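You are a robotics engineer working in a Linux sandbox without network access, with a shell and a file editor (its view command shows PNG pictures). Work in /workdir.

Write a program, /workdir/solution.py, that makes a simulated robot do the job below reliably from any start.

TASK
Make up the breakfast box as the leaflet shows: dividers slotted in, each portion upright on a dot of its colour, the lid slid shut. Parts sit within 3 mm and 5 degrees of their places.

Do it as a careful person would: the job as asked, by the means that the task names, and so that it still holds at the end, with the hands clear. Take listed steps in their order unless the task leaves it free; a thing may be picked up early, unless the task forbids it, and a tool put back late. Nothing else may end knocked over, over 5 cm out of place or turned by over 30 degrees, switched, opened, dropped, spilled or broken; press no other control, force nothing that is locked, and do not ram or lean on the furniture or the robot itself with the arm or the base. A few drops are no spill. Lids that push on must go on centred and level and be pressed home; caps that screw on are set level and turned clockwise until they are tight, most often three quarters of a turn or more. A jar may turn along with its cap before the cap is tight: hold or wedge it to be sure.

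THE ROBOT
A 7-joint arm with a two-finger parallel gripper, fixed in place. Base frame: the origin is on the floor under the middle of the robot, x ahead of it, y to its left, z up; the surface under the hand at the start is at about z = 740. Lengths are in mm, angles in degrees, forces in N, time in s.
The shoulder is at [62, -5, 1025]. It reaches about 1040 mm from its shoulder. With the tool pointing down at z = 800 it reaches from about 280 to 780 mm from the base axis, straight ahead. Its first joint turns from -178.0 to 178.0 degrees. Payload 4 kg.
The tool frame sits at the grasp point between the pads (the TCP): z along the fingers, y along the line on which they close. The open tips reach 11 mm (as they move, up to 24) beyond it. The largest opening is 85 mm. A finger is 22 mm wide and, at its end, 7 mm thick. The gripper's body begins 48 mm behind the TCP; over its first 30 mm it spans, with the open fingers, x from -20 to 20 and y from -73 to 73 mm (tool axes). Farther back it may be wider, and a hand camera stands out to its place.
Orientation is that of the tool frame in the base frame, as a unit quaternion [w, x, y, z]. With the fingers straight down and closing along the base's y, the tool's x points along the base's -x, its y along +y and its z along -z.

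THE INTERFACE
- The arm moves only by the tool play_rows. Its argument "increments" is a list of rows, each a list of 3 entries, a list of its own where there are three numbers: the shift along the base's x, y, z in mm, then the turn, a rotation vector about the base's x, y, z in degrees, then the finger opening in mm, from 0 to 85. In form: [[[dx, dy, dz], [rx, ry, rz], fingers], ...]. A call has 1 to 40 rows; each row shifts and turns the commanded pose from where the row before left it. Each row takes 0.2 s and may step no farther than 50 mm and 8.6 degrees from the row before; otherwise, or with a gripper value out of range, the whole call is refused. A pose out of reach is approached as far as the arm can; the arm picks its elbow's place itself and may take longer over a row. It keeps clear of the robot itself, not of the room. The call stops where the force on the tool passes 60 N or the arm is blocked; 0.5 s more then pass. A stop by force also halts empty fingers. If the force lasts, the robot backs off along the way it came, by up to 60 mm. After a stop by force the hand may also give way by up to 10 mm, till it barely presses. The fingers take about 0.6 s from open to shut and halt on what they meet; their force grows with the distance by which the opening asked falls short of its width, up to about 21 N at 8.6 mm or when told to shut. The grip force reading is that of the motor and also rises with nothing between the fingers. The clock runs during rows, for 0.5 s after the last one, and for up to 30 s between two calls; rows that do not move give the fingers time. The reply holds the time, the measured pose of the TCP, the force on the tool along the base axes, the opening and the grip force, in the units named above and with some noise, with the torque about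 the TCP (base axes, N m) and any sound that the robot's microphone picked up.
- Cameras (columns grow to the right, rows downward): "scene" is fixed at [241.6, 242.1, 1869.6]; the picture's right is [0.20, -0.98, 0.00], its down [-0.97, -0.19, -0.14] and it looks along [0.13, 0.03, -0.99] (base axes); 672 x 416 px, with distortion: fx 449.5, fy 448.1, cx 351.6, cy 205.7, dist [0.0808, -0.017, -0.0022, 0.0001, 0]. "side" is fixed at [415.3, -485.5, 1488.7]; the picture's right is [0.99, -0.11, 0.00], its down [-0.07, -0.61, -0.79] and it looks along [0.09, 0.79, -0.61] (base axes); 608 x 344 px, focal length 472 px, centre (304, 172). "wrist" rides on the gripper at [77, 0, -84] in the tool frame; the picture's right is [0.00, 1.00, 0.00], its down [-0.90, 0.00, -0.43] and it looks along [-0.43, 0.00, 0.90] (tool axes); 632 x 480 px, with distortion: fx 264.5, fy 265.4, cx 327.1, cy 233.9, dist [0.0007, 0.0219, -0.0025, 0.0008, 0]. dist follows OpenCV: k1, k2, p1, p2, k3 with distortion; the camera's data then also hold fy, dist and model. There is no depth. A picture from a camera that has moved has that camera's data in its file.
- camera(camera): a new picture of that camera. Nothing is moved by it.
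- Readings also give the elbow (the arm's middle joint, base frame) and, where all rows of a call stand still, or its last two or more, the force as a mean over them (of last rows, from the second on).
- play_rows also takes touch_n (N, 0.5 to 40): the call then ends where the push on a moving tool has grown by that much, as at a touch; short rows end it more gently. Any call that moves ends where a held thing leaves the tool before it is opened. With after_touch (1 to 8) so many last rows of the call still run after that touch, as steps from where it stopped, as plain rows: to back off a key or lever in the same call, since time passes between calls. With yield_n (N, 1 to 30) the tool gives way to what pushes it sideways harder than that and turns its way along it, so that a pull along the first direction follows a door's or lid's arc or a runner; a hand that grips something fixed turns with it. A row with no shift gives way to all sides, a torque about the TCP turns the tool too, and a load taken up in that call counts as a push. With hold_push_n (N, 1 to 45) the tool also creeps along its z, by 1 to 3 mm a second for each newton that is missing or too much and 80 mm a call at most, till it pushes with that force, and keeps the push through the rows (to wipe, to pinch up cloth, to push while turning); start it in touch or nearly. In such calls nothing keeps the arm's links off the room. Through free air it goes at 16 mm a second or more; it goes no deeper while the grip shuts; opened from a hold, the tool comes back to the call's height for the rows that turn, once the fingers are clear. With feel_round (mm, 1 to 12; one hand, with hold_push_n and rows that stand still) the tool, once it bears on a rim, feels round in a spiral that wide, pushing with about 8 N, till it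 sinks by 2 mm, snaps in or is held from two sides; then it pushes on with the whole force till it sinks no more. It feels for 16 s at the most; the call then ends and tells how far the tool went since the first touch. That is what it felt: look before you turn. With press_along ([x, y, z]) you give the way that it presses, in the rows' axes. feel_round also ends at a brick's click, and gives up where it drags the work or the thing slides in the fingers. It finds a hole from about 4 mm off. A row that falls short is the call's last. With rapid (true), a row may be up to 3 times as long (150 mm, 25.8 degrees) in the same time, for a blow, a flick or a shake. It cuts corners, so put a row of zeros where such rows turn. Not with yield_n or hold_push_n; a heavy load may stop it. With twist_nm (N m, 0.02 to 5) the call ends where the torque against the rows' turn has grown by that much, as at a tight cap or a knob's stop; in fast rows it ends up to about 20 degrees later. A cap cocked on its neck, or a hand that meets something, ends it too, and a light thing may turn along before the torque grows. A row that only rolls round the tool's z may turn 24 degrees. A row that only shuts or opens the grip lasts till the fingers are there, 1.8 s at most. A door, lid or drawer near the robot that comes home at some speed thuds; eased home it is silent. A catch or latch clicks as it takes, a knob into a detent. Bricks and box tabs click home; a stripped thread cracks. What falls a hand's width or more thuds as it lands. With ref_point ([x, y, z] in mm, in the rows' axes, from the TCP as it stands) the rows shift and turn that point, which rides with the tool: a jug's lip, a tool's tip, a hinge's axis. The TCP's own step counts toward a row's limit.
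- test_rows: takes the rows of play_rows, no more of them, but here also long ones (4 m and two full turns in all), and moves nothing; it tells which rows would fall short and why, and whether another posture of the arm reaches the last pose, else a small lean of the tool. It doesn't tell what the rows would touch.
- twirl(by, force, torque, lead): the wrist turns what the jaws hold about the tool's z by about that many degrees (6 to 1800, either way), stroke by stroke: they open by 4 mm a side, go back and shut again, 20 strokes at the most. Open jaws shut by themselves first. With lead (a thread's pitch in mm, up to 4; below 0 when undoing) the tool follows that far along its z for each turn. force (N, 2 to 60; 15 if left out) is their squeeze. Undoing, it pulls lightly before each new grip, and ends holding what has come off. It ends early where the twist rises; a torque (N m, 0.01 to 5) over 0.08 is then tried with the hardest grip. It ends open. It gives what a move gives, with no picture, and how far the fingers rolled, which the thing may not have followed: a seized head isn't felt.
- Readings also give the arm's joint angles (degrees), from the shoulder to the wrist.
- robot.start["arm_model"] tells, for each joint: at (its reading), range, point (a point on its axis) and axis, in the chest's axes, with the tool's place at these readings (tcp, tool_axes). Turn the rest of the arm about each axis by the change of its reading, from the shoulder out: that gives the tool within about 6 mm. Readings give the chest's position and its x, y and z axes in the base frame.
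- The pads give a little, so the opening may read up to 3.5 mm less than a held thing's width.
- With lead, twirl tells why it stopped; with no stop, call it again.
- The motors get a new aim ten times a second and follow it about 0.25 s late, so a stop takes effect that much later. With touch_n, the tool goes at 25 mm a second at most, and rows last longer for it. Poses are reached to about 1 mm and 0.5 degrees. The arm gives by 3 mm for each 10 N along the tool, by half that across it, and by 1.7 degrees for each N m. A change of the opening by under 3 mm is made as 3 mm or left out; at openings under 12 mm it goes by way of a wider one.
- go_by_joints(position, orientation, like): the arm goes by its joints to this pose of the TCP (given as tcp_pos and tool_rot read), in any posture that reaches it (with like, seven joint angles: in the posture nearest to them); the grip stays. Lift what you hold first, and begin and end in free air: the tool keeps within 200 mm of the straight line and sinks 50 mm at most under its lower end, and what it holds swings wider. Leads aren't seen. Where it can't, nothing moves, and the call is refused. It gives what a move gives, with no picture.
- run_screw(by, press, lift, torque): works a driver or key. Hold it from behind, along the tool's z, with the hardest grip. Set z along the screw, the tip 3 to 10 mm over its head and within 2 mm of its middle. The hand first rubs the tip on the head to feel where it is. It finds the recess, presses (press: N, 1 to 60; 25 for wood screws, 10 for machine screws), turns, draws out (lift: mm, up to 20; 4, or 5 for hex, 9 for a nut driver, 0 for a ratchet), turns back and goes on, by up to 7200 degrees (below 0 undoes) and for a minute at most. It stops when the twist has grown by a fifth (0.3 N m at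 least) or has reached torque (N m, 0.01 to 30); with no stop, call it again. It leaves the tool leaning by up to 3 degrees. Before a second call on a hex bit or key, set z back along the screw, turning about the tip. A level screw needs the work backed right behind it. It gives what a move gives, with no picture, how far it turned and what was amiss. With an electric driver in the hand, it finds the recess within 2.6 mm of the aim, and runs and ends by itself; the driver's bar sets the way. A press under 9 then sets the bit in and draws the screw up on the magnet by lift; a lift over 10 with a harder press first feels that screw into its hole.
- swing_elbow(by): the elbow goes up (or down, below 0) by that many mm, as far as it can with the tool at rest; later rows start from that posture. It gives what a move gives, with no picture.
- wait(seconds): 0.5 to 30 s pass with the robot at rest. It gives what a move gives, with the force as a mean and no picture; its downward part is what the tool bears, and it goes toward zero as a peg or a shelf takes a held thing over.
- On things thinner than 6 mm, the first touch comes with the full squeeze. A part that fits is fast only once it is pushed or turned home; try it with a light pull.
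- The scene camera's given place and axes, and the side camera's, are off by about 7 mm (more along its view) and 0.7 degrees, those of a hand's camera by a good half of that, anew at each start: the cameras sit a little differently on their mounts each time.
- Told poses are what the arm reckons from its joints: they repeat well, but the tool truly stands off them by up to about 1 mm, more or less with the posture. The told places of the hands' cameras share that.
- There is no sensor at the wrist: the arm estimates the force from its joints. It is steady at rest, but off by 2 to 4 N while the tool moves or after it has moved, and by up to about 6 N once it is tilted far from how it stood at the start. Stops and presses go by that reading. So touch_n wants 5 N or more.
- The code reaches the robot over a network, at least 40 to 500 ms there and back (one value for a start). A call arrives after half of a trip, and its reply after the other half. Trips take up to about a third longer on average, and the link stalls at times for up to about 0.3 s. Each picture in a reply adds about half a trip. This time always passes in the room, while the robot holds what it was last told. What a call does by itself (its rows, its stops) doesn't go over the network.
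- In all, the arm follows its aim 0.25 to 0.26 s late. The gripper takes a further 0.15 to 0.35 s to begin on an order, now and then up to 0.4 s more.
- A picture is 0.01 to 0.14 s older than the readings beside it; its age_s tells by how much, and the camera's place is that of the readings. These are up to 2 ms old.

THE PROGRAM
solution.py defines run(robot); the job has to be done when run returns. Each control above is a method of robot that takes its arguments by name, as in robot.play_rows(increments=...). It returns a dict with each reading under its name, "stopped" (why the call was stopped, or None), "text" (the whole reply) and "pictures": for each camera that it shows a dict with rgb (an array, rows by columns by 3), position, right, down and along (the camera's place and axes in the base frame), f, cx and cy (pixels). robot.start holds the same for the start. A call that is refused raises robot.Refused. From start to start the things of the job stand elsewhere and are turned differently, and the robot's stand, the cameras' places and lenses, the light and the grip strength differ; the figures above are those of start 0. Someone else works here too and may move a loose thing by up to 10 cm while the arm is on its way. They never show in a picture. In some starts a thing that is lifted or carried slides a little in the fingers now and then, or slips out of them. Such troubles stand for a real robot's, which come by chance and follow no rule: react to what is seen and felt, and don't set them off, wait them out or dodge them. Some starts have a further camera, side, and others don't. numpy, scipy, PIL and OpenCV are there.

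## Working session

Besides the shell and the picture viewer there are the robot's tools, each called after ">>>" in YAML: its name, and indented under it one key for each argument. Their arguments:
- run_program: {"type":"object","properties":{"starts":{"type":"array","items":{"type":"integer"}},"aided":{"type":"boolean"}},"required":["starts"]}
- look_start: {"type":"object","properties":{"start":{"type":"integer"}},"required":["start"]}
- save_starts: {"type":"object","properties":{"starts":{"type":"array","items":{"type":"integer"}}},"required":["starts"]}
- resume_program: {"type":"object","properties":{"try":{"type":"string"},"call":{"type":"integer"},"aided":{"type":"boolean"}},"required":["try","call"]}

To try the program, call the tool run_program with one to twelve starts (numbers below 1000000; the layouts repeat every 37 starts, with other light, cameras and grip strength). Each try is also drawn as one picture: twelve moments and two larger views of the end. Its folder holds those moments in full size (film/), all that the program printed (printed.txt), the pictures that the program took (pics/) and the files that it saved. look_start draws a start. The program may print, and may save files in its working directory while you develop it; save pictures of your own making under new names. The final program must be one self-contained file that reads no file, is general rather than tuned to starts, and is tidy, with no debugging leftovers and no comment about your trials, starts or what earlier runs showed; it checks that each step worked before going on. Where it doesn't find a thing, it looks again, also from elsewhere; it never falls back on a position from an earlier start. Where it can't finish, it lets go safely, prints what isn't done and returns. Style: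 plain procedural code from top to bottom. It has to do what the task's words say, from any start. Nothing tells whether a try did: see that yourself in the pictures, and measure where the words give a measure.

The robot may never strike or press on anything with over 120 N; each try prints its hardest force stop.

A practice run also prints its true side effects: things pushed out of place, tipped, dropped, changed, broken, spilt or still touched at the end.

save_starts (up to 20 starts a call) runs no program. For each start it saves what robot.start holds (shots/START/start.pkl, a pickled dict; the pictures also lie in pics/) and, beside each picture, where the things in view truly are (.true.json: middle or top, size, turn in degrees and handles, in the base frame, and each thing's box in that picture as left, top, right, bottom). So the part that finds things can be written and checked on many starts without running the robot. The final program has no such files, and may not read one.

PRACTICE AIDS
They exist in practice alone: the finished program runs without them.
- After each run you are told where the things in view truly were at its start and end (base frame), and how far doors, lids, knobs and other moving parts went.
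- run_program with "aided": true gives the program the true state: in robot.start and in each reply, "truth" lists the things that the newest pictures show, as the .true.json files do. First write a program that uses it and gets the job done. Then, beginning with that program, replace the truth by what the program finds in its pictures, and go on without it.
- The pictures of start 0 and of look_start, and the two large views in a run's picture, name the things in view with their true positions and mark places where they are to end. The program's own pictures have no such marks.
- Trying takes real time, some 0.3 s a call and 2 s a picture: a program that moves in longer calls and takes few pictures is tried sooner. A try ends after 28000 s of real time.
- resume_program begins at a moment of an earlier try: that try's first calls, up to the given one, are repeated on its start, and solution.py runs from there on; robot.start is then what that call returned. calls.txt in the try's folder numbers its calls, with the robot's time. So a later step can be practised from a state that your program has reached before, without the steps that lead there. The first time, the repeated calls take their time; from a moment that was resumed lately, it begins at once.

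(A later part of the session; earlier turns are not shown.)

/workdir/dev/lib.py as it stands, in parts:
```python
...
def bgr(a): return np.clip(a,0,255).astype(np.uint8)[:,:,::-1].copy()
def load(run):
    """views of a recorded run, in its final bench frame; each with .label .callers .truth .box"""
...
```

```bash
cd /workdir; cat src/00_head.py src/10_geom.py src/20_arm.py src/25_clear.py
```

```text
"""Make up the breakfast box: dividers, back row, front row, sliding lid.

Lengths are in mm and angles in degrees. Once the box is found, all poses are
in the bench frame: the origin is in the middle of the box's floor as it first
stood, x runs along the box toward the end where the lid goes in, y toward the
back row, z up.
"""
import functools
import itertools
import math
from types import SimpleNamespace

import cv2
import numpy as np
from scipy.ndimage import gaussian_filter1d, map_coordinates
from scipy.optimize import least_squares, linear_sum_assignment
from scipy.spatial.transform import Rotation

# The box and its parts.
FLOOR_IN_BASE = 755.5
MAT, TABLE = -6.5, -15.5
PITCH, DOT_RADIUS = 64.0, 19.0
INNER, WALL = np.array([158.0, 62.0]), 8.0
RIM, SILL = 61.5, 51.5
LONG, SHORT, THICK, HIGH = 315.0, 123.0, 4.0, 34.0
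LID, HANDLE = np.array([324.0, 131.0, 5.0]), np.array([44.0, 14.0, 18.0])
LID_SHUT = 4.0

# The dots in the leaflet's order: the back row, then the front row.
COLOURS = ["red", "orange", "purple", "brown", "yellow",
           "green", "black", "white", "white", "pink"]
DOTS = np.array([[(i - 2) * PITCH, side * PITCH / 2, 0.0]
                 for side in (1, -1) for i in range(5)])

# How each dot differs from the wood around it, in lightness, redness and yellowness.
DOT_SHADES = {"red": (-0.38, 0.5, -0.05), "orange": (-0.21, 0.14, 0.3), "purple": (-0.39, 0.09, -0.48),
              "brown": (-0.41, 0.08, -0.11), "yellow": (-0.03, 0.0, 0.3), "green": (-0.44, -0.52, -0.23),
              "black": (-0.85, -0.12, -0.35), "white": (0.32, -0.15, -0.39), "pink": (0.09, 0.13, -0.27)}

# Each surface's palest and deepest tone, against white and the picture's middle lightness.
TONES = {"red": ((0.15, 0.35, 0.13), (-0.7, 1.25, 0.63)), "orange": ((0.3, 0.38, 0.52), (-0.35, 0.66, 1.6)),
         "purple": ((0.1, 0.12, -0.12), (-0.6, 0.5, -0.45)), "brown": ((-0.1, 0.16, 0.16), (-0.75, 0.35, 0.46)),
         "yellow": ((0.35, 0.09, 0.52), (-0.1, 0.15, 1.35)), "green": ((0.1, -0.2, 0.05), (-0.55, -0.6, 0.15)),
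         "black": ((-0.1, -0.02, -0.04), (-1.4, 0.03, 0.02)), "white": ((0.75, -0.02, -0.04), (0.2, -0.04, -0.06)),
         "pink": ((0.5, 0.24, -0.02), (-0.1, 0.39, 0.02)), "mat": ((0.05, -0.13, -0.21), (-0.3, -0.21, -0.33)),
         "wood": ((0.35, 0.11, 0.25), (-0.1, 0.18, 0.4), (0.45, 0.12, 0.38), (-0.5, 0.27, 0.75))}

# The portions: radius and height by colour. Those in JARS have a white label and a rounded foot.
PORTIONS = {"red": (19.0, 46.0), "orange": (19.0, 46.0), "purple": (19.0, 46.0), "brown": (19.0, 46.0),
            "yellow": (18.5, 46.0), "green": (18.5, 44.0), "black": (18.5, 44.0),
            "white": (18.5, 40.0), "pink": (18.5, 40.0)}
JARS = ("red", "orange", "purple", "brown")

# The arm.
UPPER_ARM, FOREARM, WRIST_TO_TCP = 420.8, 314.3, 309.5
TRAVEL = 135.0
# Sections of a finger: how far behind the tip, how thick from the pad's face, half the width.
FINGER = ([(back, 7.3, 11.0) for back in np.arange(0, 37, 3.5)]
          + [(back, 13.5, 7.0) for back in np.arange(8, 37, 3.5)]
          + [(40, 17.0, 13), (45, 24.5, 14), (50, 29.0, 14), (55, 33.7, 14), (63, 33.7, 18), (71, 33.7, 20)])
# Spheres round the gripper's body, its camera and the wrist: x, y, z and radius in the tool frame.
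BODY = np.array([(0, -20, -68, 24), (0, 20, -68, 24), (0, 0, -105, 44), (0, 0, -140, 48), (0, 0, -190, 52),
                 (0, 0, -250, 60), (0, 0, -310, 72), (72, 0, -98, 32), (45, 0, -125, 30)], float)
X, Y, Z = np.eye(3)

arm = SimpleNamespace()
bench = SimpleNamespace()


class Trouble(Exception):
    """A step that could not be done."""


# ---------------------------------------------------------------- geometry

def turn(vector):
    return Rotation.from_rotvec(vector, degrees=True).as_matrix()


def turn_of(R):
    return Rotation.from_matrix(R).as_rotvec(degrees=True)


def unit(v):
    return v / np.maximum(np.linalg.norm(v, axis=-1, keepdims=True), 1e-9)


def wrap(angle, period=360.0):
    return (angle + period / 2) % period - period / 2


def heading(v):
    return math.degrees(math.atan2(v[1], v[0]))


def level(angle):
    """The level unit vector with this heading."""
    return np.array([math.cos(math.radians(angle)), math.sin(math.radians(angle)), 0.0])


def angle_between(a, b):
    return math.degrees(math.atan2(np.linalg.norm(np.cross(a, b)), np.dot(a, b)))


def tool_down(yaw, tilt=0.0):
    """Fingers down, the camera toward yaw; a positive tilt points them that way too."""
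    return turn(Z * yaw) @ np.diag([1.0, -1.0, -1.0]) @ turn(Y * tilt)


def pose(p, R):
    return SimpleNamespace(p=np.array(p, float), R=np.array(R, float))


def chain(a, b):
    """Pose b, given in the frame of pose a, in a's own frame of reference."""
    return pose(a.p + a.R @ b.p, a.R @ b.R)


def inverse(a):
    return pose(-a.p @ a.R, a.R.T)


def shifted(a, shift):
    return pose(a.p + shift, a.R)


def nudged(a, x):
    """Pose a, shifted by x[:3] and turned by x[3:6] in its own axes."""
    return chain(a, pose(x[:3], turn(x[3:6])))


def place(a, points):
    return np.asarray(points) @ a.R.T + a.p


def local(a, points):
    return (np.asarray(points) - a.p) @ a.R


# --------------------------------------------------------------------- arm

def start_arm(robot):
    model = robot.start["arm_model"]
    arm.robot = robot
    arm.base = pose(np.zeros(3), np.eye(3))
    arm.shoulder = np.array(robot.start["chest position"]) + [*model["point"][0][:2], model["point"][1][2]]
    arm.opening = 85.0
    arm.camera_error = np.zeros(6)
    arm.gain = np.ones(3, np.float32)
    arm.mounts = []
    note(robot.start)
    arm.aim = arm.at
    note_mount(robot.start["pictures"]["wrist"])


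def note(reply):
    w, x, y, z = reply["tool_rot"]
    arm.reading = reply
    arm.at = chain(arm.base, pose(reply["tcp_pos"], Rotation.from_quat([x, y, z, w]).as_matrix()))
    arm.width = reply["gripper_width"]
    arm.force = arm.base.R @ reply["force"]


def use_frame(frame):
    """Reckon all poses from now on in this frame, which is given in the present one."""
    back = inverse(frame)
    arm.base, arm.aim, arm.at = (chain(back, a) for a in (arm.base, arm.aim, arm.at))


def shoulder():
    return place(arm.base, arm.shoulder)


def reach_margin(tool):
    """Degrees left to the nearest limit of elbow and wrist with the elbow up; below 0 if out of reach."""
    z = tool.R[:, 2]
    span = tool.p - WRIST_TO_TCP * z - shoulder()
    length = np.linalg.norm(span)
    if length > UPPER_ARM + FOREARM - 1 or math.hypot(*span[:2]) < 240:
        return -90.0
    along = span / length
    foot = (UPPER_ARM ** 2 - FOREARM ** 2 + length ** 2) / (2 * length)
    upper = foot * along + math.sqrt(UPPER_ARM ** 2 - foot ** 2) * unit(Z - along * along[2])
    fore = span - upper
    elbow, wrist = angle_between(upper, fore), angle_between(fore, z)
    roll = angle_between(np.cross(z, np.cross(fore, z)), tool.R[:, 0])
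    twist = angle_between(np.cross(fore, z), np.cross(upper, fore))
    return min(elbow - 28, 135 - elbow, wrist - 20, 108 - wrist, 150 - roll, 130 - twist)


def swing_and_yaw(tool, roll=0.0):
    """The tool's lean and its yaw, the yaw unwrapped so that the last joint lies near roll."""
    z = tool.R[:, 2]
    swing = unit(np.cross(-Z, z)) * angle_between(-Z, z)
    ahead = heading(arm.base.R[:, 0])
    outward = ahead + wrap(heading(tool.p - WRIST_TO_TCP * z - shoulder()) - ahead)
    return swing, outward + roll + wrap(heading(turn(-swing) @ tool.R[:, 0]) - outward - roll)


def play(rows, **options):
    """Play rows of (shift, turn, opening); returns why they were stopped, or None."""
    for first in range(0, len(rows), 40):
        batch = rows[first:first + 40]
        note(arm.robot.play_rows(
            increments=[[(s @ arm.base.R).tolist(), (t @ arm.base.R).tolist(), float(g)] for s, t, g in batch],
            **options))
        for shift, rotation, arm.opening in batch:
            arm.aim = pose(arm.aim.p + shift, turn(rotation) @ arm.aim.R)
        if arm.reading["stopped"]:
            arm.aim = arm.at
            return arm.reading["stopped"]
    return None


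def rows_to(goal, start, opening, step, swivel):
    roll = arm.reading["joint angles"][6]
    swing0, yaw0 = swing_and_yaw(start, roll if start is arm.aim else 0.0)
    swing1, yaw1 = swing_and_yaw(goal)
    count = max(1, math.ceil(np.linalg.norm(goal.p - start.p) / step),
                math.ceil((abs(yaw1 - yaw0) + np.linalg.norm(swing1 - swing0)) / swivel))
    path = [turn(swing0 + (swing1 - swing0) * k) @ tool_down(yaw0 + (yaw1 - yaw0) * k)
            for k in np.linspace(0, 1, count + 1)]
    return [((goal.p - start.p) / count, turn_of(b @ a.T), opening) for a, b in zip(path, path[1:])]


def move(*goals, opening=None, step=40.0, swivel=8.0, **options):
    """Move the tool through these poses along straight lines; returns why it was stopped, or None."""
    opening = arm.opening if opening is None else opening
    rows = []
    for start, goal in zip((arm.aim, *goals), goals):
        rows += rows_to(goal, start, opening, step, swivel)
    return play(rows, **options)


def travel(goal, opening=None):
    """Go up, across and down to a pose."""
    height = max(TRAVEL, min(arm.aim.p[2], goal.p[2]))
    way = [shifted(a, Z * (height - a.p[2])) for a in (arm.aim, goal) if a.p[2] < height - 1]
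    for _ in range(2):
        stopped = move(*way, goal, opening=opening)
        if not stopped:
            return
        way = []
    raise Trouble(f"the arm did not get where it should: {stopped}")


def set_fingers(opening):
    still = np.zeros(3)
    return play([(still, still, opening)] * 2)


def settle():
    """Let the arm come to rest, and bring the reckoned aim toward the measured pose."""
    note(arm.robot.wait(seconds=0.5))
    error = chain(inverse(arm.aim), arm.at)
    arm.aim = nudged(arm.aim, 0.3 * np.r_[error.p, turn_of(error.R)])


def tip_reach(opening):
    """How far the fingertips stand out beyond the TCP."""
    return float(np.interp(opening, [0, 20, 40, 60, 85], [23.6, 23.7, 22.0, 18.7, 10.7]))


# --------------------------------------------------------------- clearance

def block(frame, centre, size):
    return SimpleNamespace(pose=chain(frame, pose(centre, np.eye(3))), half=np.array(size) / 2, round=False)


def can(frame, radius, height):
    return SimpleNamespace(pose=frame, half=np.array([radius, radius, height / 2]), round=True)


def distance_to(solid, points):
    inside = local(solid.pose, points)
    if solid.round:
        beyond = np.stack([np.hypot(inside[..., 0], inside[..., 1]), np.abs(inside[..., 2])], -1) - solid.half[1:]
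    else:
        beyond = np.abs(inside) - solid.half
    return np.linalg.norm(np.maximum(beyond, 0), axis=-1) + np.minimum(beyond.max(axis=-1), 0)


@functools.lru_cache(maxsize=None)
def hand_spheres(opening):
    tip = tip_reach(opening)
    fingers = [(x, side * (opening / 2 + out), tip - back, 0.0) for back, thick, half in FINGER
               for side in (1, -1) for out in (0.0, thick) for x in np.linspace(-half, half, 5)]
    return np.vstack([fingers, BODY])


def clearance(tool, opening, solids, ground=MAT):
    """The least gap between the hand and these solids, the ground, the leaflet, or the walls and cabinet."""
    spheres = hand_spheres(opening)
    points, radii = place(tool, spheres[:, :3]), spheres[:, 3]
    x, y, z = points.T
    gaps = [z - np.where(radii > 0, MAT + 6, ground),
            np.where(np.abs(x) < 300, 95.0, 135.0) + 0.2 * np.minimum(z, 350.0) - y,
            x + 520.0,
            np.hypot(np.maximum(560.0 - x, 0), np.maximum(195.0 - z, 0))]
    gaps += [distance_to(solid, points) for solid in solids]
    return float(np.min(np.min(gaps, axis=0) - radii))
```

```bash
cd /workdir; cat src/30_cam.py src/40_box.py
```

```text
# ----------------------------------------------------------------- cameras

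def told_pose(picture):
    axes = np.array([picture["right"], picture["down"], picture["along"]]).T
    return pose(picture["position"], Rotation.from_matrix(axes).as_matrix())


def note_mount(picture):
    """Average the told place of the hand camera on the tool."""
    arm.mounts.append(chain(inverse(arm.at), chain(arm.base, told_pose(picture))))
    arm.mount = pose(np.mean([m.p for m in arm.mounts], axis=0),
                     Rotation.from_matrix([m.R for m in arm.mounts]).mean().as_matrix())


def make_view(picture, on_hand):
    rgb = np.asarray(picture["rgb"], np.float32)[..., :3]
    view = SimpleNamespace(
        rgb=rgb, maps=None, told=told_pose(picture), on_hand=on_hand, width=arm.width,
        focal=np.array([picture["f"], picture.get("fy", picture["f"])]),
        centre=np.array([picture["cx"], picture["cy"]]),
        dist=np.array(picture.get("dist", np.zeros(5)), float))
    return aimed(view, arm.camera_error)


def aimed(view, camera_error):
    """The view with its camera and tool poses in the present frame."""
    told = chain(arm.base, view.told)
    view.camera = nudged(told, camera_error) if view.on_hand else told
    view.tool = chain(told, inverse(arm.mount)) if view.on_hand else None
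    return view


def look():
    settle()
    picture = arm.robot.camera(camera="wrist")["pictures"]["wrist"]
    note_mount(picture)
    return make_view(picture, True)


def project(view, points):
    q = local(view.camera, points)
    depth = np.maximum(q[..., 2], 1e-3)
    x, y = np.clip(q[..., 0] / depth, -1.7, 1.7), np.clip(q[..., 1] / depth, -1.7, 1.7)
    k1, k2, p1, p2, k3 = view.dist
    r = np.minimum(x * x + y * y, 3.0)
    radial = 1 + r * (k1 + r * (k2 + r * k3))
    return view.centre + view.focal * np.stack(
        [x * radial + 2 * p1 * x * y + p2 * (r + 2 * x * x),
         y * radial + 2 * p2 * x * y + p1 * (r + 2 * y * y)], axis=-1)


def in_sight(view, points):
    """Which points lie in the picture and not behind the gripper."""
    uv = project(view, points)
    seen = np.all((uv > 3) & (uv < np.array(view.rgb.shape[1::-1]) - 4), axis=-1)
    if view.on_hand:
        eye = local(view.tool, view.camera.p)
        q = local(view.tool, points)
        for side in (13.0, -13.0):
            part = (eye[0] - side) / np.maximum(eye[0] - q[..., 0], 1e-3)
            hit = eye + part[..., None] * (q - eye)
            finger = (hit[..., 2] < tip_reach(view.width) + 3) & (np.abs(hit[..., 1]) > view.width / 2 - 2)
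            seen &= ~((part < 1) & (finger | (hit[..., 2] < -35)))
    return seen


def sample(image, uv):
    where = [uv[..., 1], uv[..., 0]]
    if image.ndim == 2:
        return map_coordinates(image, where, order=1, mode="nearest")
    return np.stack([sample(image[..., c], uv) for c in range(image.shape[2])], axis=-1)


def grid(low, high, cell, height):
    xs, ys = (np.arange(a, b, cell) for a, b in zip(low, high))
    return np.stack([*np.meshgrid(xs, ys), np.full((len(ys), len(xs)), float(height))], axis=-1)


def plan_view(view, image, points):
    """The image as seen from above on a grid of points, and which of them are in sight."""
    uv = project(view, points).astype(np.float32)
    return cv2.remap(image, uv, None, cv2.INTER_LINEAR), in_sight(view, points)


def shade(rgb):
    """Colours as lightness, redness and yellowness, on a logarithmic scale."""
    r, g, b = np.moveaxis(np.log(np.asarray(rgb, np.float32) + 6), -1, 0)
    return np.stack([(r + g + b) / 3, r - g, (r + g) / 2 - b], axis=-1)


def unshade(tones):
    light, red, yellow = np.moveaxis(tones, -1, 0)
    return np.exp(np.stack([light + red / 2 + yellow / 3, light - red / 2 + yellow / 3, light - 2 * yellow / 3], -1)) - 6


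def colour_maps(view):
    """For each kind of surface, how likely it is at each pixel; bright tones clip as they do in the picture."""
    if view.maps is None:
        spread = np.float32([0.2, 0.04, 0.06])
        tone = shade(cv2.GaussianBlur(view.rgb, (0, 0), 0.8) * arm.gain)
        middle = np.median(tone[:260, :, 0])
        pixels = (tone / spread).reshape(-1, 3)
        likes = {}
        for name, ends in TONES.items():
            tones = np.vstack([np.linspace(pale, deep, 12) + X * (middle + more)
                               for pale, deep in zip(ends[::2], ends[1::2]) for more in (-0.22, 0.0)])
            tones = shade(np.clip(unshade(tones), 0, 255 * arm.gain)) / spread
            gaps = np.min(np.sum(tones ** 2, axis=1)[:, None] - 2 * tones @ pixels.T, axis=0) + np.sum(pixels ** 2, axis=1)
            likes[name] = ((1 + np.maximum(gaps, 0) / 4) ** -3).reshape(tone.shape[:2])
        total = sum(likes.values()) + 0.002
        view.maps = {name: like / total for name, like in likes.items()}
    return view.maps


def mean_plan(views, image_of, points):
    """The mean of the plan views of image_of(view) over the views that see each point."""
    plans = [plan_view(view, image_of(view), points) for view in views]
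    return sum(image * seen for image, seen in plans) / np.maximum(sum(seen for _, seen in plans), 1)


def find_edges(view, image, outline, reach, least):
    """For each point of an outline the strongest edge within reach pixels across it.

    In a one-channel image only steps down toward the outside count. Returns the
    edges' pixels, the outline's normals and which points have an edge.
    """
    points, tangents, outward = outline
    uv = project(view, points)
    normals = unit(project(view, points + 0.5 * tangents) - uv)[:, ::-1] * [1, -1]
    normals *= np.where(np.sum(normals * (project(view, points + 0.5 * outward) - uv), axis=1) < 0, -1, 1)[:, None]
    steps = np.arange(-reach - 2, reach + 2.01, 0.5)
    slope = gaussian_filter1d(sample(image, uv[:, None] + normals[:, None] * steps[:, None]),
                              1.5, axis=1, order=1, mode="nearest") * 2
    strength = np.linalg.norm(slope, axis=2) if image.ndim == 3 else -slope
    peak = (strength[:, 1:-1] >= strength[:, :-2]) & (strength[:, 1:-1] > strength[:, 2:])
    merit = strength[:, 1:-1] * peak * (np.abs(steps[1:-1]) <= reach) * (1 - 0.5 * (steps[1:-1] / reach) ** 2)
    best, rows = merit.argmax(axis=1) + 1, np.arange(len(uv))
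    before, top, after = (strength[rows, best + k] for k in (-1, 0, 1))
    offset = steps[best] + 0.25 * np.clip((after - before) / np.maximum(2 * top - before - after, 1e-9), -1, 1)
    found = (merit.max(axis=1) > 0) & (top > least)
    return uv + normals * offset[:, None], normals, found


def fit_outline(sights, outline, spread, reaches, least, usable=in_sight):
    """Fit the numbers x of outline(x, view) to the edges in sights, a list of (view, image).

    spread tells how far each number is likely to lie from 0. Returns x, the share of
    the usable outline that has an edge right on it, and the count of such edges.
    """
    spread = np.asarray(spread, float)
    x = np.zeros(len(spread))
    for reach in reaches:
        edges, expected = [], 0
        for view, image in sights:
            shape = outline(x, view)
            seen = usable(view, shape[0]) & shape[2].any(axis=1)
            uv, normals, found = find_edges(view, image, shape, reach, least)
            edges.append((view, uv, normals, found & seen))
            expected += seen.sum()

        def misses(x):
            gaps = [np.sum((project(v, outline(x, v)[0]) - uv) * n, axis=1)[ok] for v, uv, n, ok in edges]
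            return np.concatenate(gaps)

        def residuals(x):
            gaps, scale = misses(x), max(0.5, reach / 4)
            return np.r_[np.sign(gaps) * scale * np.sqrt(np.log1p((gaps / scale) ** 2)), x / spread]

        x = least_squares(residuals, x, x_scale=spread, max_nfev=12).x
    close = int(np.sum(np.abs(misses(x)) < 1.0))
    return x, close / (expected + 8), close


def line_outline(a, b, outward, spacing):
    a, b = np.array(a, float), np.array(b, float)
    count = max(2, round(np.linalg.norm(b - a) / spacing))
    points = a + (np.arange(count)[:, None] + 0.5) / count * (b - a)
    return points, np.tile(unit(b - a), (count, 1)), np.tile(outward, (count, 1))


def ring_outline(centre, radius, count):
    angles = np.linspace(0, 2 * np.pi, count, endpoint=False)
    outward = np.stack([np.cos(angles), np.sin(angles), np.zeros(count)], axis=1)
    return centre + radius * outward, np.cross(Z, outward), outward


def block_outline(frame, size, eye, spacing):
    """The edges of a block; only those that bound its shape as seen from the eye point outward."""
    eye, half, axes = local(frame, eye), np.asarray(size) / 2, np.eye(3)
    edges = []
    for (i, j, k), a, b in itertools.product(((0, 1, 2), (1, 2, 0), (2, 0, 1)), (1, -1), (1, -1)):
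        outward = a * axes[j] + b * axes[k]
        bounds = (a * eye[j] > half[j]) != (b * eye[k] > half[k])
        edges.append(line_outline((outward - axes[i]) * half, (outward + axes[i]) * half, outward * bounds, spacing))
    return moved_outline(frame, joined(edges))


def joined(outlines):
    return tuple(np.concatenate(parts) for parts in zip(*outlines))


def moved_outline(frame, outline):
    points, tangents, outward = outline
    return place(frame, points), tangents @ frame.R.T, outward @ frame.R.T


def best_matches(maps, patterns, points, yaws):
    """For each cell of a grid the best score and yaw of a pattern laid over the maps.

    Each map has its pattern, an array of (x, y, weight).
    """
    cell = points[0, 1, 0] - points[0, 0, 0]
    height, width = points.shape[:2]
    best = np.full((height, width), -np.inf, np.float32)
    best_yaw = np.zeros_like(best)
    pad = math.ceil(max(np.hypot(p[:, 0], p[:, 1]).max() for p in patterns) / cell) + 1
    maps = [np.pad(m.astype(np.float32), pad) for m in maps]
    for yaw in yaws:
        score = np.zeros_like(best)
        for image, pattern in zip(maps, patterns):
            spots = np.round(pattern[:, :2] @ turn(Z * yaw)[:2, :2].T / cell).astype(int) + pad
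            for (col, row), weight in zip(spots, pattern[:, 2].astype(np.float32)):
                score += weight * image[row:row + height, col:col + width]
        best_yaw[score > best] = yaw
        best = np.maximum(best, score)
    return best, best_yaw


def peak_pose(scores, yaws, points):
    spot = np.unravel_index(scores.argmax(), scores.shape)
    return pose(points[spot], turn(Z * float(yaws[spot]))), float(scores[spot])


def peaks(scores, points, count, apart, least):
    """The grid indices of the highest scores that lie this far apart."""
    scores = scores.copy()
    for _ in range(count):
        spot = np.unravel_index(scores.argmax(), scores.shape)
        if scores[spot] < least:
            return
        yield spot
        scores[np.linalg.norm(points - points[spot], axis=-1) < apart] = -np.inf


def viewpoint(target, distance, yaw, tilt):
    """The tool pose from which the hand camera sees the target a little above its picture's middle."""
    R = tool_down(yaw, tilt)
    gaze = arm.mount.R @ turn(X * 12.0) @ Z
    return pose(target - R @ (distance * gaze + arm.mount.p), R)


def look_at(target, distance, yaw=90.0, tilt=15.0):
    """Look at a target from the view nearest to the one asked for that the arm can take."""
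    turns = itertools.product(range(-180, 180, 10), range(-20, 55, 5))
    for more, lean in sorted(turns, key=lambda t: abs(t[0]) + 2 * abs(t[1] - tilt)):
        tool = viewpoint(np.asarray(target, float), distance, yaw + more, lean)
        if tool.p[2] > 100 and reach_margin(tool) > 2 and clearance(tool, 85.0, []) > 15:
            travel(tool)
            return look()
    raise Trouble("there is no place to look from")


# ----------------------------------------------------------------- the box

def spot_box(view, low, high, height, yaws):
    """The box's rough pose from its pattern of dots, and about how many dots bear it out."""
    points = grid(low, high, 4.0, height)
    image, seen = plan_view(view, cv2.blur(view.rgb, (2, 2)), points)
    image = np.clip(image, 0, 255).astype(np.uint8)
    contrast = shade(cv2.blur(image, (3, 3))) - shade(cv2.medianBlur(image, 19))
    maps = [np.exp(-0.5 * np.sum(((contrast - DOT_SHADES[c]) / [0.2, 0.11, 0.15]) ** 2, axis=-1)) for c in COLOURS]
    maps = [cv2.dilate(cv2.blur(m * seen, (3, 3)), np.ones((3, 3))) for m in maps]
    patterns = [np.array([[x, y, 1.0]]) for x, y, _ in DOTS]
    return peak_pose(*best_matches(maps, patterns, points, yaws), points)


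def outward_yaw(point):
    return heading(point - shoulder())


def floor_in_sight(view, points):
    """Which points in the box are seen over its walls."""
    eye, inside = local(bench.box, view.camera.p), local(bench.box, points)
    at_rim = inside + (eye - inside) * ((RIM - inside[:, 2]) / (eye[2] - inside[:, 2]))[:, None]
    return in_sight(view, points) & np.all(np.abs(at_rim[:, :2]) < INNER - 4, axis=1)


def find_box(robot):
    """Find the box roughly, and set up the bench frame on it."""
    pictures, home = robot.start["pictures"], arm.at
    for swing in (0.0, 45.0, -45.0, 90.0, -90.0, 0.0):
        if swing:
            spot = turn(Z * swing) @ home.p
            move(pose(spot, tool_down(heading(spot), 20.0)), step=20.0)
            pictures = {name: robot.camera(camera=name)["pictures"][name] for name in pictures}
        found, score = max((spot_box(make_view(picture, name == "wrist"), (-500, -1000), (1100, 1000),
                                     FLOOR_IN_BASE, range(0, 360, 3)) for name, picture in pictures.items()),
                           key=lambda match: match[1])
        if score > 4.5:
            use_frame(found)
            bench.box = pose(np.zeros(3), np.eye(3))
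            return
    raise Trouble("the box was not found")


def fit_camera(views):
    """Measure the box and the hand camera's error together; returns the share of the dots' rims that fit."""
    dots = joined([ring_outline(dot, DOT_RADIUS, 24) for dot in DOTS])
    spread = np.array([10, 10, 0.5, 2, 5, 5, 5, 0.5, 0.5, 0.5])

    def as_seen(x, view):
        error = chain(view.camera, inverse(nudged(view.camera, x[4:])))
        return chain(error, nudged(bench.box, [*x[:3], 0, 0, x[3]]))

    def accept(x):
        bench.box = nudged(bench.box, [*x[:3], 0, 0, x[3]])
        arm.camera_error = arm.camera_error + x[4:]
        for view in views:
            aimed(view, arm.camera_error)

    yaws = heading(bench.box.R[:, 0]) + np.arange(-4, 4.1)
    spots = [(view, *spot_box(view, bench.box.p[:2] - (230, 140), bench.box.p[:2] + (230, 140), 0.0, yaws))
             for view in views]

    def misses(x):
        gaps = [(project(view, place(as_seen(x, view), DOTS)) - project(view, place(spot, DOTS))).ravel() / 8
                for view, spot, score in spots if score > 4]
        return np.concatenate([*gaps, x / spread])

    accept(least_squares(misses, np.zeros(10), x_scale=spread, loss="soft_l1").x)
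    for reaches in ((10, 7, 4), (3, 2, 2)):
        x, share, _ = fit_outline([(view, view.rgb) for view in views],
                                  lambda x, view: moved_outline(as_seen(x, view), dots),
                                  spread, reaches, 3.0, floor_in_sight)
        accept(x)
    return share


def balance_colours(views):
    """Take out the camera's colour cast: the dark dots never clip, and together they are nearly grey."""
    rings = [ring_outline(dot, 10.0, 12)[0] for dot, colour in zip(DOTS, COLOURS)
             if colour in ("purple", "brown", "green", "black")]
    dark = np.mean([np.log(np.median(np.vstack([sample(view.rgb, project(view, ring)) for view in views]), axis=0))
                    for ring in rings], axis=0)
    arm.gain = np.float32(np.exp(dark.mean() - dark + [0.02, -0.005, -0.015]))


def calibrate():
    """Look at the dots from all round, and put the bench frame on the box as measured."""
    ahead = outward_yaw(np.zeros(3))
    for _ in range(3):
        views = [look_at(bench.box.p, 330.0, ahead, 20.0)]
        bench.box, _ = spot_box(views[0], (-320, -240), (320, 240), 0.0, np.arange(-30, 30.1, 1.5))
        for along, distance, yaw, tilt in ((-60, 260, 110, 15), (0, 240, 50, 0), (0, 220, 0, 20),
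                                           (0, 240, -50, 25), (60, 260, -110, 5)):
            views.append(look_at(place(bench.box, X * along), distance, ahead + yaw, tilt))
        if fit_camera(views) > 0.7:
            use_frame(bench.box)
            bench.box = pose(np.zeros(3), np.eye(3))
            balance_colours([aimed(view, arm.camera_error) for view in views])
            return
    raise Trouble("the box's dots were not seen well")
```

```bash
cd /workdir; cat src/60_portion_sight.py dev/rec.py dev/d1.py dev/lib.py dev/t11.py
```

```text
# ------------------------------------------------------ seeing the portions

def stand(centre, axis):
    """A portion's pose: its z runs from the foot to the top, its y is level."""
    across = unit(np.cross(Z, axis)) if abs(axis[2]) < 0.9999 else Y
    across = unit(across - axis * (across @ axis))
    return pose(centre, np.array([np.cross(across, axis), across, axis]).T)


def lowest(colour, at):
    radius, height = PORTIONS[colour]
    rise = abs(at.R[2, 2])
    return at.p[2] - rise * height / 2 - math.sqrt(max(0.0, 1 - rise ** 2)) * radius


def portion_outline(colour, at, eye):
    """A portion's rims and the two lines that bound its side; only those in view point outward."""
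    radius, height = PORTIONS[colour]
    eye = local(at, eye)
    parts = []
    for end in (1, -1):
        rim = radius - (2.0 if end < 0 and colour in JARS else 0.0)
        points, tangents, outward = ring_outline(Z * end * height / 2, rim, 32)
        face_seen, side_seen = end * eye[2] > height / 2, outward @ eye > radius
        shown = (side_seen != face_seen) | (side_seen & (end > 0))
        parts.append((points, tangents, (outward + Z * end) * shown[:, None]))
    reach = math.hypot(*eye[:2])
    for side in (1, -1):
        outward = level(heading(eye) + side * math.degrees(math.acos(min(radius / reach, 1.0))))
        parts.append(line_outline(radius * outward - Z * (height / 2 - 4), radius * outward + Z * (height / 2 - 1),
                                  outward * (reach > 2 * radius), 4.0))
    return moved_outline(at, joined(parts))


def fit_portion(views, colour, at, spread, reaches, usable=in_sight):
    """Fit a portion to the edges in the views; spread is for its shift in the frame's and its turn in its own axes."""
    def posed(x):
        return nudged(shifted(at, x[:3]), [0, 0, 0, x[3], x[4], 0])

    x, share, _ = fit_outline([(view, view.rgb) for view in views],
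                              lambda x, view: portion_outline(colour, posed(x), view.camera.p),
                              spread, reaches, 2.5, usable)
    return posed(x), share


def colour_scores(views, colour, centres, axes):
    """How well portions with these centres and axes cover their colour, and no more than that."""
    radius, height = PORTIONS[colour]
    middle = centres.mean(axis=0)
    patch = grid((-45, -45), (46, 46), 3.0, 0.0).reshape(-1, 3)
    total, weight = np.zeros(len(centres)), np.full(len(centres), 10.0)
    for view in views:
        frame = stand(middle, unit(view.camera.p - middle))
        seen = in_sight(view, place(frame, patch))
        if seen.mean() < 0.3:
            continue
        maps, uv = colour_maps(view), project(view, place(frame, patch[seen]))
        own = sample(maps[colour], uv)
        merit = own - 0.6 * (sample(maps["mat"], uv) + sample(maps["wood"], uv))
        if colour in JARS:
            merit += 0.5 * sample(maps["white"], uv)
        facing = axes @ frame.R
        along = unit(facing[:, :2] + [1e-6, 0])
        offset = np.float32(patch[seen][None, :, :2] - local(frame, centres)[:, None, :2])
        length = np.abs(offset[..., 0] * along[:, :1] + offset[..., 1] * along[:, 1:])
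        width = np.abs(offset[..., 1] * along[:, :1] - offset[..., 0] * along[:, 1:])
        outside = np.maximum(width - radius, length - np.hypot(facing[:, :1], facing[:, 1:2]) * height / 2
                             - np.abs(facing[:, 2:]) * np.sqrt(np.maximum(radius ** 2 - width ** 2, 0)))
        cover = np.clip(0.5 - outside / 3, 0, 1)
        total += cover @ merit - (np.clip(3.0 - outside / 3, 0, 1) - cover) @ own
        weight += cover.sum(axis=1)
    return total / weight


def colour_score(views, colour, at):
    return float(colour_scores(views, colour, at.p[None], at.R[None, :, 2])[0])


def colour_shares(views, at):
    """How much of a portion at this pose shows each colour."""
    inner = place(at, np.vstack([ring_outline(Z * height, 13.0, 12)[0] for height in (-14, 0, 12, 19)]))
    pixels = [(colour_maps(view), project(view, inner[in_sight(view, inner)])) for view in views]
    return {colour: float(np.mean(np.concatenate([sample(maps[colour], uv) for maps, uv in pixels] + [[0.0]])))
            for colour in PORTIONS}


def rested(views, colour, at, grounds):
    """Fit a portion again as it must rest: upright or on its side on the nearest ground, unless it leans."""
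    lean = angle_between(at.R[:, 2] * np.sign(at.R[2, 2]), Z)
    if 10 < lean < 75:
        return at
    upright = lean <= 10
    at = stand(at.p, Z if upright else unit(at.R[:, 2] * [1, 1, 0]))
    low = lowest(colour, at)
    at = shifted(at, Z * (min(grounds, key=lambda ground: abs(ground - low)) - low))
    return fit_portion(views, colour, at, [3, 3, 0.01, 0.01 if upright else 5, 0.01], (3, 2))[0]


def portion_near(views, colour, spot):
    """The pose of a portion of about this colour near a spot, standing or lying, and a score for it."""
    radius, height = PORTIONS[colour]
    guesses = []
    for axes, rise in (([Z], height / 2), ([level(angle) for angle in range(0, 180, 20)], radius)):
        centres = np.vstack([grid(spot[:2] - 12, spot[:2] + 13, 4.0, ground + rise).reshape(-1, 3)
                             for ground in (MAT, TABLE)])
        centres, axes = np.repeat(centres, len(axes), axis=0), np.tile(axes, (len(centres), 1))
        scores = colour_scores(views, colour, centres, axes)
        best = scores.argmax()
        if scores[best] > -0.1:
            at, share = fit_portion(views, colour, stand(centres[best], axes[best]), [5, 5, 3, 8, 8], (6, 4, 2, 2))
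            afloat = max(0.0, lowest(colour, at) - 5, TABLE - 5 - lowest(colour, at))
            guesses.append((colour_score(views, colour, at) + share - afloat / 10, stand(at.p, at.R[:, 2])))
    return max(guesses, key=lambda guess: guess[0], default=(0.0, None))


def spot_portions(views, colours, taken):
    """A pose or None for each portion in this list of colours, leaving out the solids that are taken."""
    points = grid((-480, -275), (640, 125), 4.0, 20.0)
    free = np.all([distance_to(solid, points) > 8 for solid in taken], axis=0)
    guesses = []
    for colour in dict.fromkeys(colours):
        cover = cv2.blur(mean_plan(views, lambda view: colour_maps(view)[colour], points), (7, 7))
        cover = (cover - 0.7 * cv2.blur(cover, (21, 21))) * free
        for spot in peaks(cover, points, colours.count(colour) + 2, 30.0, max(0.06, 0.35 * cover.max())):
            near = [view for view in views if in_sight(view, points[spot][None])[0]]
            score, at = portion_near(near, colour, points[spot])
            guesses.append((score * min(1.0, 0.4 + 0.3 * len(near)), at, near))
    things = []
    for score, at, near in sorted(guesses, key=lambda guess: -guess[0]):
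        if score > 0.55 and all(np.linalg.norm(at.p - other.p) > 30 for _, other, _ in things):
            things.append((score, at, near))
    shares = [colour_shares(near, at) for _, at, near in things]
    merit = np.array([[score * math.sqrt(share[colour]) for (score, _, _), share in zip(things, shares)]
                      for colour in colours])
    poses = [None] * len(colours)
    for row, column in zip(*linear_sum_assignment(merit, maximize=True)):
        if merit[row, column] > 0.25:
            _, at, near = things[column]
            at = fit_portion(near, colours[row], at, [3, 3, 3, 8, 8], (3, 2))[0]
            poses[row] = rested(near, colours[row], stand(at.p, at.R[:, 2]), (MAT, TABLE))
    bench.dbg = merit, things
    return poses


import pickle, time
np.set_printoptions(precision=2, suppress=True, linewidth=200)
LOG=[]
_make_view=make_view
TRUTH=[None]
class Spy:
    def __init__(s,r): s.r=r; s.start=r.start; s.Refused=r.Refused; TRUTH[0]=r.start.get('truth')
    def __getattr__(s,k):
        def f(**a):
            o=getattr(s.r,k)(**a)
            if o.get('truth'): TRUTH[0]=o['truth']
            if o.get('stopped'): print('   STOP',k,o['stopped'][:150])
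            return o
        return f
LABEL=['']
def make_view(picture,on_hand):
    v=_make_view(picture,on_hand)
    import sys
    fr=sys._getframe(1); names=[]
    while fr and len(names)<5: names.append(fr.f_code.co_name); fr=fr.f_back
    LOG.append(dict(label=LABEL[0],callers=names,rgb=v.rgb.astype(np.uint8),told=v.told,on_hand=on_hand,width=v.width,focal=v.focal,centre=v.centre,dist=v.dist,truth=TRUTH[0],box=getattr(bench,'box',None),base=arm.base,time=arm.reading['time']))
    return v
def dump():
    for l in LOG: l['rgb']=cv2.imencode('.png',l['rgb'])[1].tobytes()
    pickle.dump(dict(views=LOG,arm={k:v for k,v in vars(arm).items() if k not in('robot','reading')},bench=vars(bench)),open('views.pkl','wb'))
def true_pose(t):
    return chain(arm.base,pose(t['centre'],turn(Z*t['yaw'])))
def run(robot):
    robot=Spy(robot)
    try:
        start_arm(robot)
        T=robot.start['truth']
        find_box(robot)
        LABEL[0]='cal'; calibrate()
        print('cam',arm.camera_error,'base z',arm.base.p[2])
        LABEL[0]='short'; look_at((-290,-72,20),260,90,20); look_at((-269,-72,30),190,90,10)
        LABEL[0]='long'; look_at((0,-140,20),300,90,15); look_at((0,-98,30),280,0,0)
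        LABEL[0]='survey'
        look_at((300,-140,15),340,90,25); look_at((440,-150,15),340,60,25); look_at((450,0,15),340,60,30); look_at((320,0,15),340,90,25)
        LABEL[0]='close'
        for t in T:
            if t['tilt']>5:
                p=true_pose(t).p
                look_at(p,220,90,25); look_at(p,230,0,35); look_at(p+X*50,230,90,15)
    finally:
        dump()
import glob, sys, pickle, json, os
sys.path.append('/workdir'); from mont import mont
for f in sorted(glob.glob('/workdir/src/*.py')): exec(compile(open(f).read(), f, 'exec'))
np.set_printoptions(precision=2, suppress=True, linewidth=170)
def shot(s):
    d=pickle.load(open(f'/workdir/shots/{s}/start.pkl','rb'))
    start_arm(SimpleNamespace(start=d))
    things=json.load(open(f'/workdir/shots/{s}/pics/000_scene.true.json'))['things']
    ld=things[0]; A=turn(Z*ld['yaw'])
    return d, things, pose(np.array(ld['centre'])*[1,1,0]+A@[0,98,755],A)
def bgr(a): return np.clip(a,0,255).astype(np.uint8)[:,:,::-1].copy()
def load(run):
    """views of a recorded run, in its final bench frame; each with .label .callers .truth .box"""
    d=pickle.load(open(glob.glob(f'/workdir/runs/{run}*/views.pkl')[0],'rb'))
    vars(arm).update(d['arm']); vars(bench).update(d['bench'])
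    out=[]
    for l in d['views']:
        v=SimpleNamespace(maps=None,**l); v.rgb=cv2.imdecode(np.frombuffer(l['rgb'],np.uint8),1).astype(np.float32)
        out.append(aimed(v,arm.camera_error))
    return out
def true_pose(t): return chain(arm.base,pose(t['centre'],turn(Z*t['yaw'])))
def draw(im,view,pts,col=(0,255,0),sc=1):
    for u,w in project(view,pts).reshape(-1,2):
        if abs(u)<2000 and abs(w)<2000: cv2.circle(im,(int(((u+.5)*sc-.5)*16),int(((w+.5)*sc-.5)*16)),10,col,-1,cv2.LINE_AA,4)
    return im
RUNS=('009_start17','009_start6')+tuple('010_start'+r for r in ('31','23','15','34','33','7','19','26'))
NAMES={'stra':'red','marm':'orange','plum':'purple','nut ':'brown','bisc':'yellow','gree':'green','grou':'black','crea':'white','suga':'pink'}
def true_portions(truth):
    out=[]
    for t in truth:
        if t['name'][:4] in NAMES:
            P=true_pose(t); a=Z
            if t['tilt']>60: a=P.R[:,1]*np.sign(P.R[0,1])
            elif t['tilt']>5: a=turn(Y*t['tilt'])@Z
            out.append((NAMES[t['name'][:4]],P.p,a,t['size'][0]/2,t['size'][2],t['tilt']))
    return out
def white_gain(V):
    b=bench.box; bench.box=pose(np.zeros(3),np.eye(3)); balance_colours([v for v in V if v.label=='cal']); bench.box=b; return arm.gain
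from lib import *
import time
for r in RUNS[int(sys.argv[1]):int(sys.argv[2])]:
    V=load(r); arm.gain=white_gain(V); t0=time.time()
    S=[v for v in V if v.label=='survey' and v.on_hand]
    T=true_portions(V[0].truth); I=pose(np.zeros(3),np.eye(3))
    taken=[block(I,(0,0,30),(332,140,62)),block(I,(0,-150,10),(330,220,40))]
    P=spot_portions(S,COLOURS,taken); merit,things=bench.dbg
    print(r,'merit',merit.max(1),'scores',np.round([t[0] for t in things],2),'time',round(time.time()-t0,1))
    for t in T:
        found=[p for c,p in zip(COLOURS,P) if c==t[0] and p is not None]
        if not found: print('  MISSING',t[0]); continue
        f=min(found,key=lambda f:np.linalg.norm(f.p-t[1])); ang=angle_between(f.R[:,2],t[2]); ang=min(ang,180-ang)
        if np.linalg.norm(f.p-t[1])>2 or ang>4: print('  ',t[0],t[5],f.p-t[1],round(ang,1))
```

View /workdir/start0/pics/000_side.png

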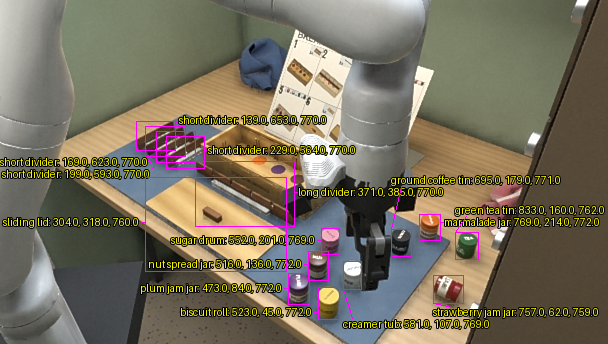

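```bash
cd /workdir; ls runs v | head -100; python3 -c "
import json
t=json.load(open('shots/0/pics/000_scene.true.json'))
print(t.keys())
for x in t['things']: print({k:v for k,v in x.items() if k!='box'})
"
```

```text
runs:
003_start17
004_start0
005_start0
006_start0
007_start0
008_start0
009_start17
009_start31
009_start6
010_start15
010_start19
010_start23
010_start26
010_start31
010_start33
010_start34
010_start7

v:
a.png
b.png
dict_keys(['time_s', 'things'])
{'name': 'long divider', 'centre': [371.0, 385.0, 770.0], 'size': [315.0, 4.0, 34.0], 'yaw': -45.0, 'tilt': 0, 'foot_top_z': [753.0, 787.0]}
{'name': 'short divider', 'centre': [139.0, 653.0, 770.0], 'size': [123.0, 4.0, 34.0], 'yaw': 45.0, 'tilt': 0, 'foot_top_z': [753.0, 787.0]}
{'name': 'short divider', 'centre': [169.0, 623.0, 770.0], 'size': [123.0, 4.0, 34.0], 'yaw': 45.0, 'tilt': 0, 'foot_top_z': [753.0, 787.0]}
{'name': 'short divider', 'centre': [199.0, 593.0, 770.0], 'size': [123.0, 4.0, 34.0], 'yaw': 45.0, 'tilt': 0, 'foot_top_z': [753.0, 787.0]}
{'name': 'short divider', 'centre': [229.0, 564.0, 770.0], 'size': [123.0, 4.0, 34.0], 'yaw': 45.0, 'tilt': 0, 'foot_top_z': [753.0, 787.0]}
{'name': 'strawberry jam jar', 'centre': [757.0, 62.0, 759.0], 'size': [38.0, 38.0, 46.0], 'yaw': -130.0, 'tilt': 90, 'foot_top_z': [736.0, 781.0]}
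{'name': 'marmalade jar', 'centre': [769.0, 214.0, 772.0], 'size': [38.0, 38.0, 46.0], 'yaw': 84.0, 'tilt': 0, 'foot_top_z': [749.0, 795.0]}
{'name': 'plum jam jar', 'centre': [473.0, 84.0, 772.0], 'size': [38.0, 38.0, 46.0], 'yaw': -92.0, 'tilt': 0, 'foot_top_z': [749.0, 795.0]}
{'name': 'nut spread jar', 'centre': [516.0, 136.0, 772.0], 'size': [38.0, 38.0, 46.0], 'yaw': -19.0, 'tilt': 0, 'foot_top_z': [749.0, 795.0]}
{'name': 'biscuit roll', 'centre': [523.0, 45.0, 772.0], 'size': [37.0, 37.0, 46.0], 'yaw': -140.0, 'tilt': 0, 'foot_top_z': [749.0, 795.0]}
{'name': 'green tea tin', 'centre': [833.0, 160.0, 762.0], 'size': [37.0, 37.0, 44.0], 'yaw': 0.0, 'tilt': 0, 'foot_top_z': [740.0, 784.0]}
{'name': 'ground coffee tin', 'centre': [695.0, 179.0, 771.0], 'size': [37.0, 37.0, 44.0], 'yaw': -130.0, 'tilt': 0, 'foot_top_z': [749.0, 793.0]}
{'name': 'creamer tub', 'centre': [581.0, 107.0, 769.0], 'size': [37.0, 37.0, 40.0], 'yaw': -167.0, 'tilt': 0, 'foot_top_z': [749.0, 789.0]}
{'name': 'creamer tub', 'centre': [614.0, 273.0, 769.0], 'size': [37.0, 37.0, 40.0], 'yaw': 114.0, 'tilt': 0, 'foot_top_z': [749.0, 789.0]}
{'name': 'sugar drum', 'centre': [552.0, 201.0, 769.0], 'size': [37.0, 37.0, 40.0], 'yaw': 122.0, 'tilt': 0, 'foot_top_z': [749.0, 789.0]}
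{'name': 'sliding lid', 'centre': [304.0, 318.0, 760.0], 'size': [324.0, 131.0, 23.0], 'yaw': -45.0, 'tilt': 0, 'foot_top_z': [749.0, 772.0]}
```

```bash
cd /workdir/dev; cat > t15.py <<'E'
from lib import *
ims=[]
for r in ('010_start31','010_start33'):
    V=load(r)
    for v in V:
        if v.label in('short','long'): ims.append(bgr(v.rgb))
rows=[np.hstack(ims[i:i+2]) for i in range(0,4,2)]
cv2.imwrite('/workdir/v/a.png',np.vstack(rows))
rows=[np.hstack(ims[i:i+2]) for i in range(4,8,2)]
cv2.imwrite('/workdir/v/b.png',np.vstack(rows))
E
python3 t15.py
```

```text
(no output)
```

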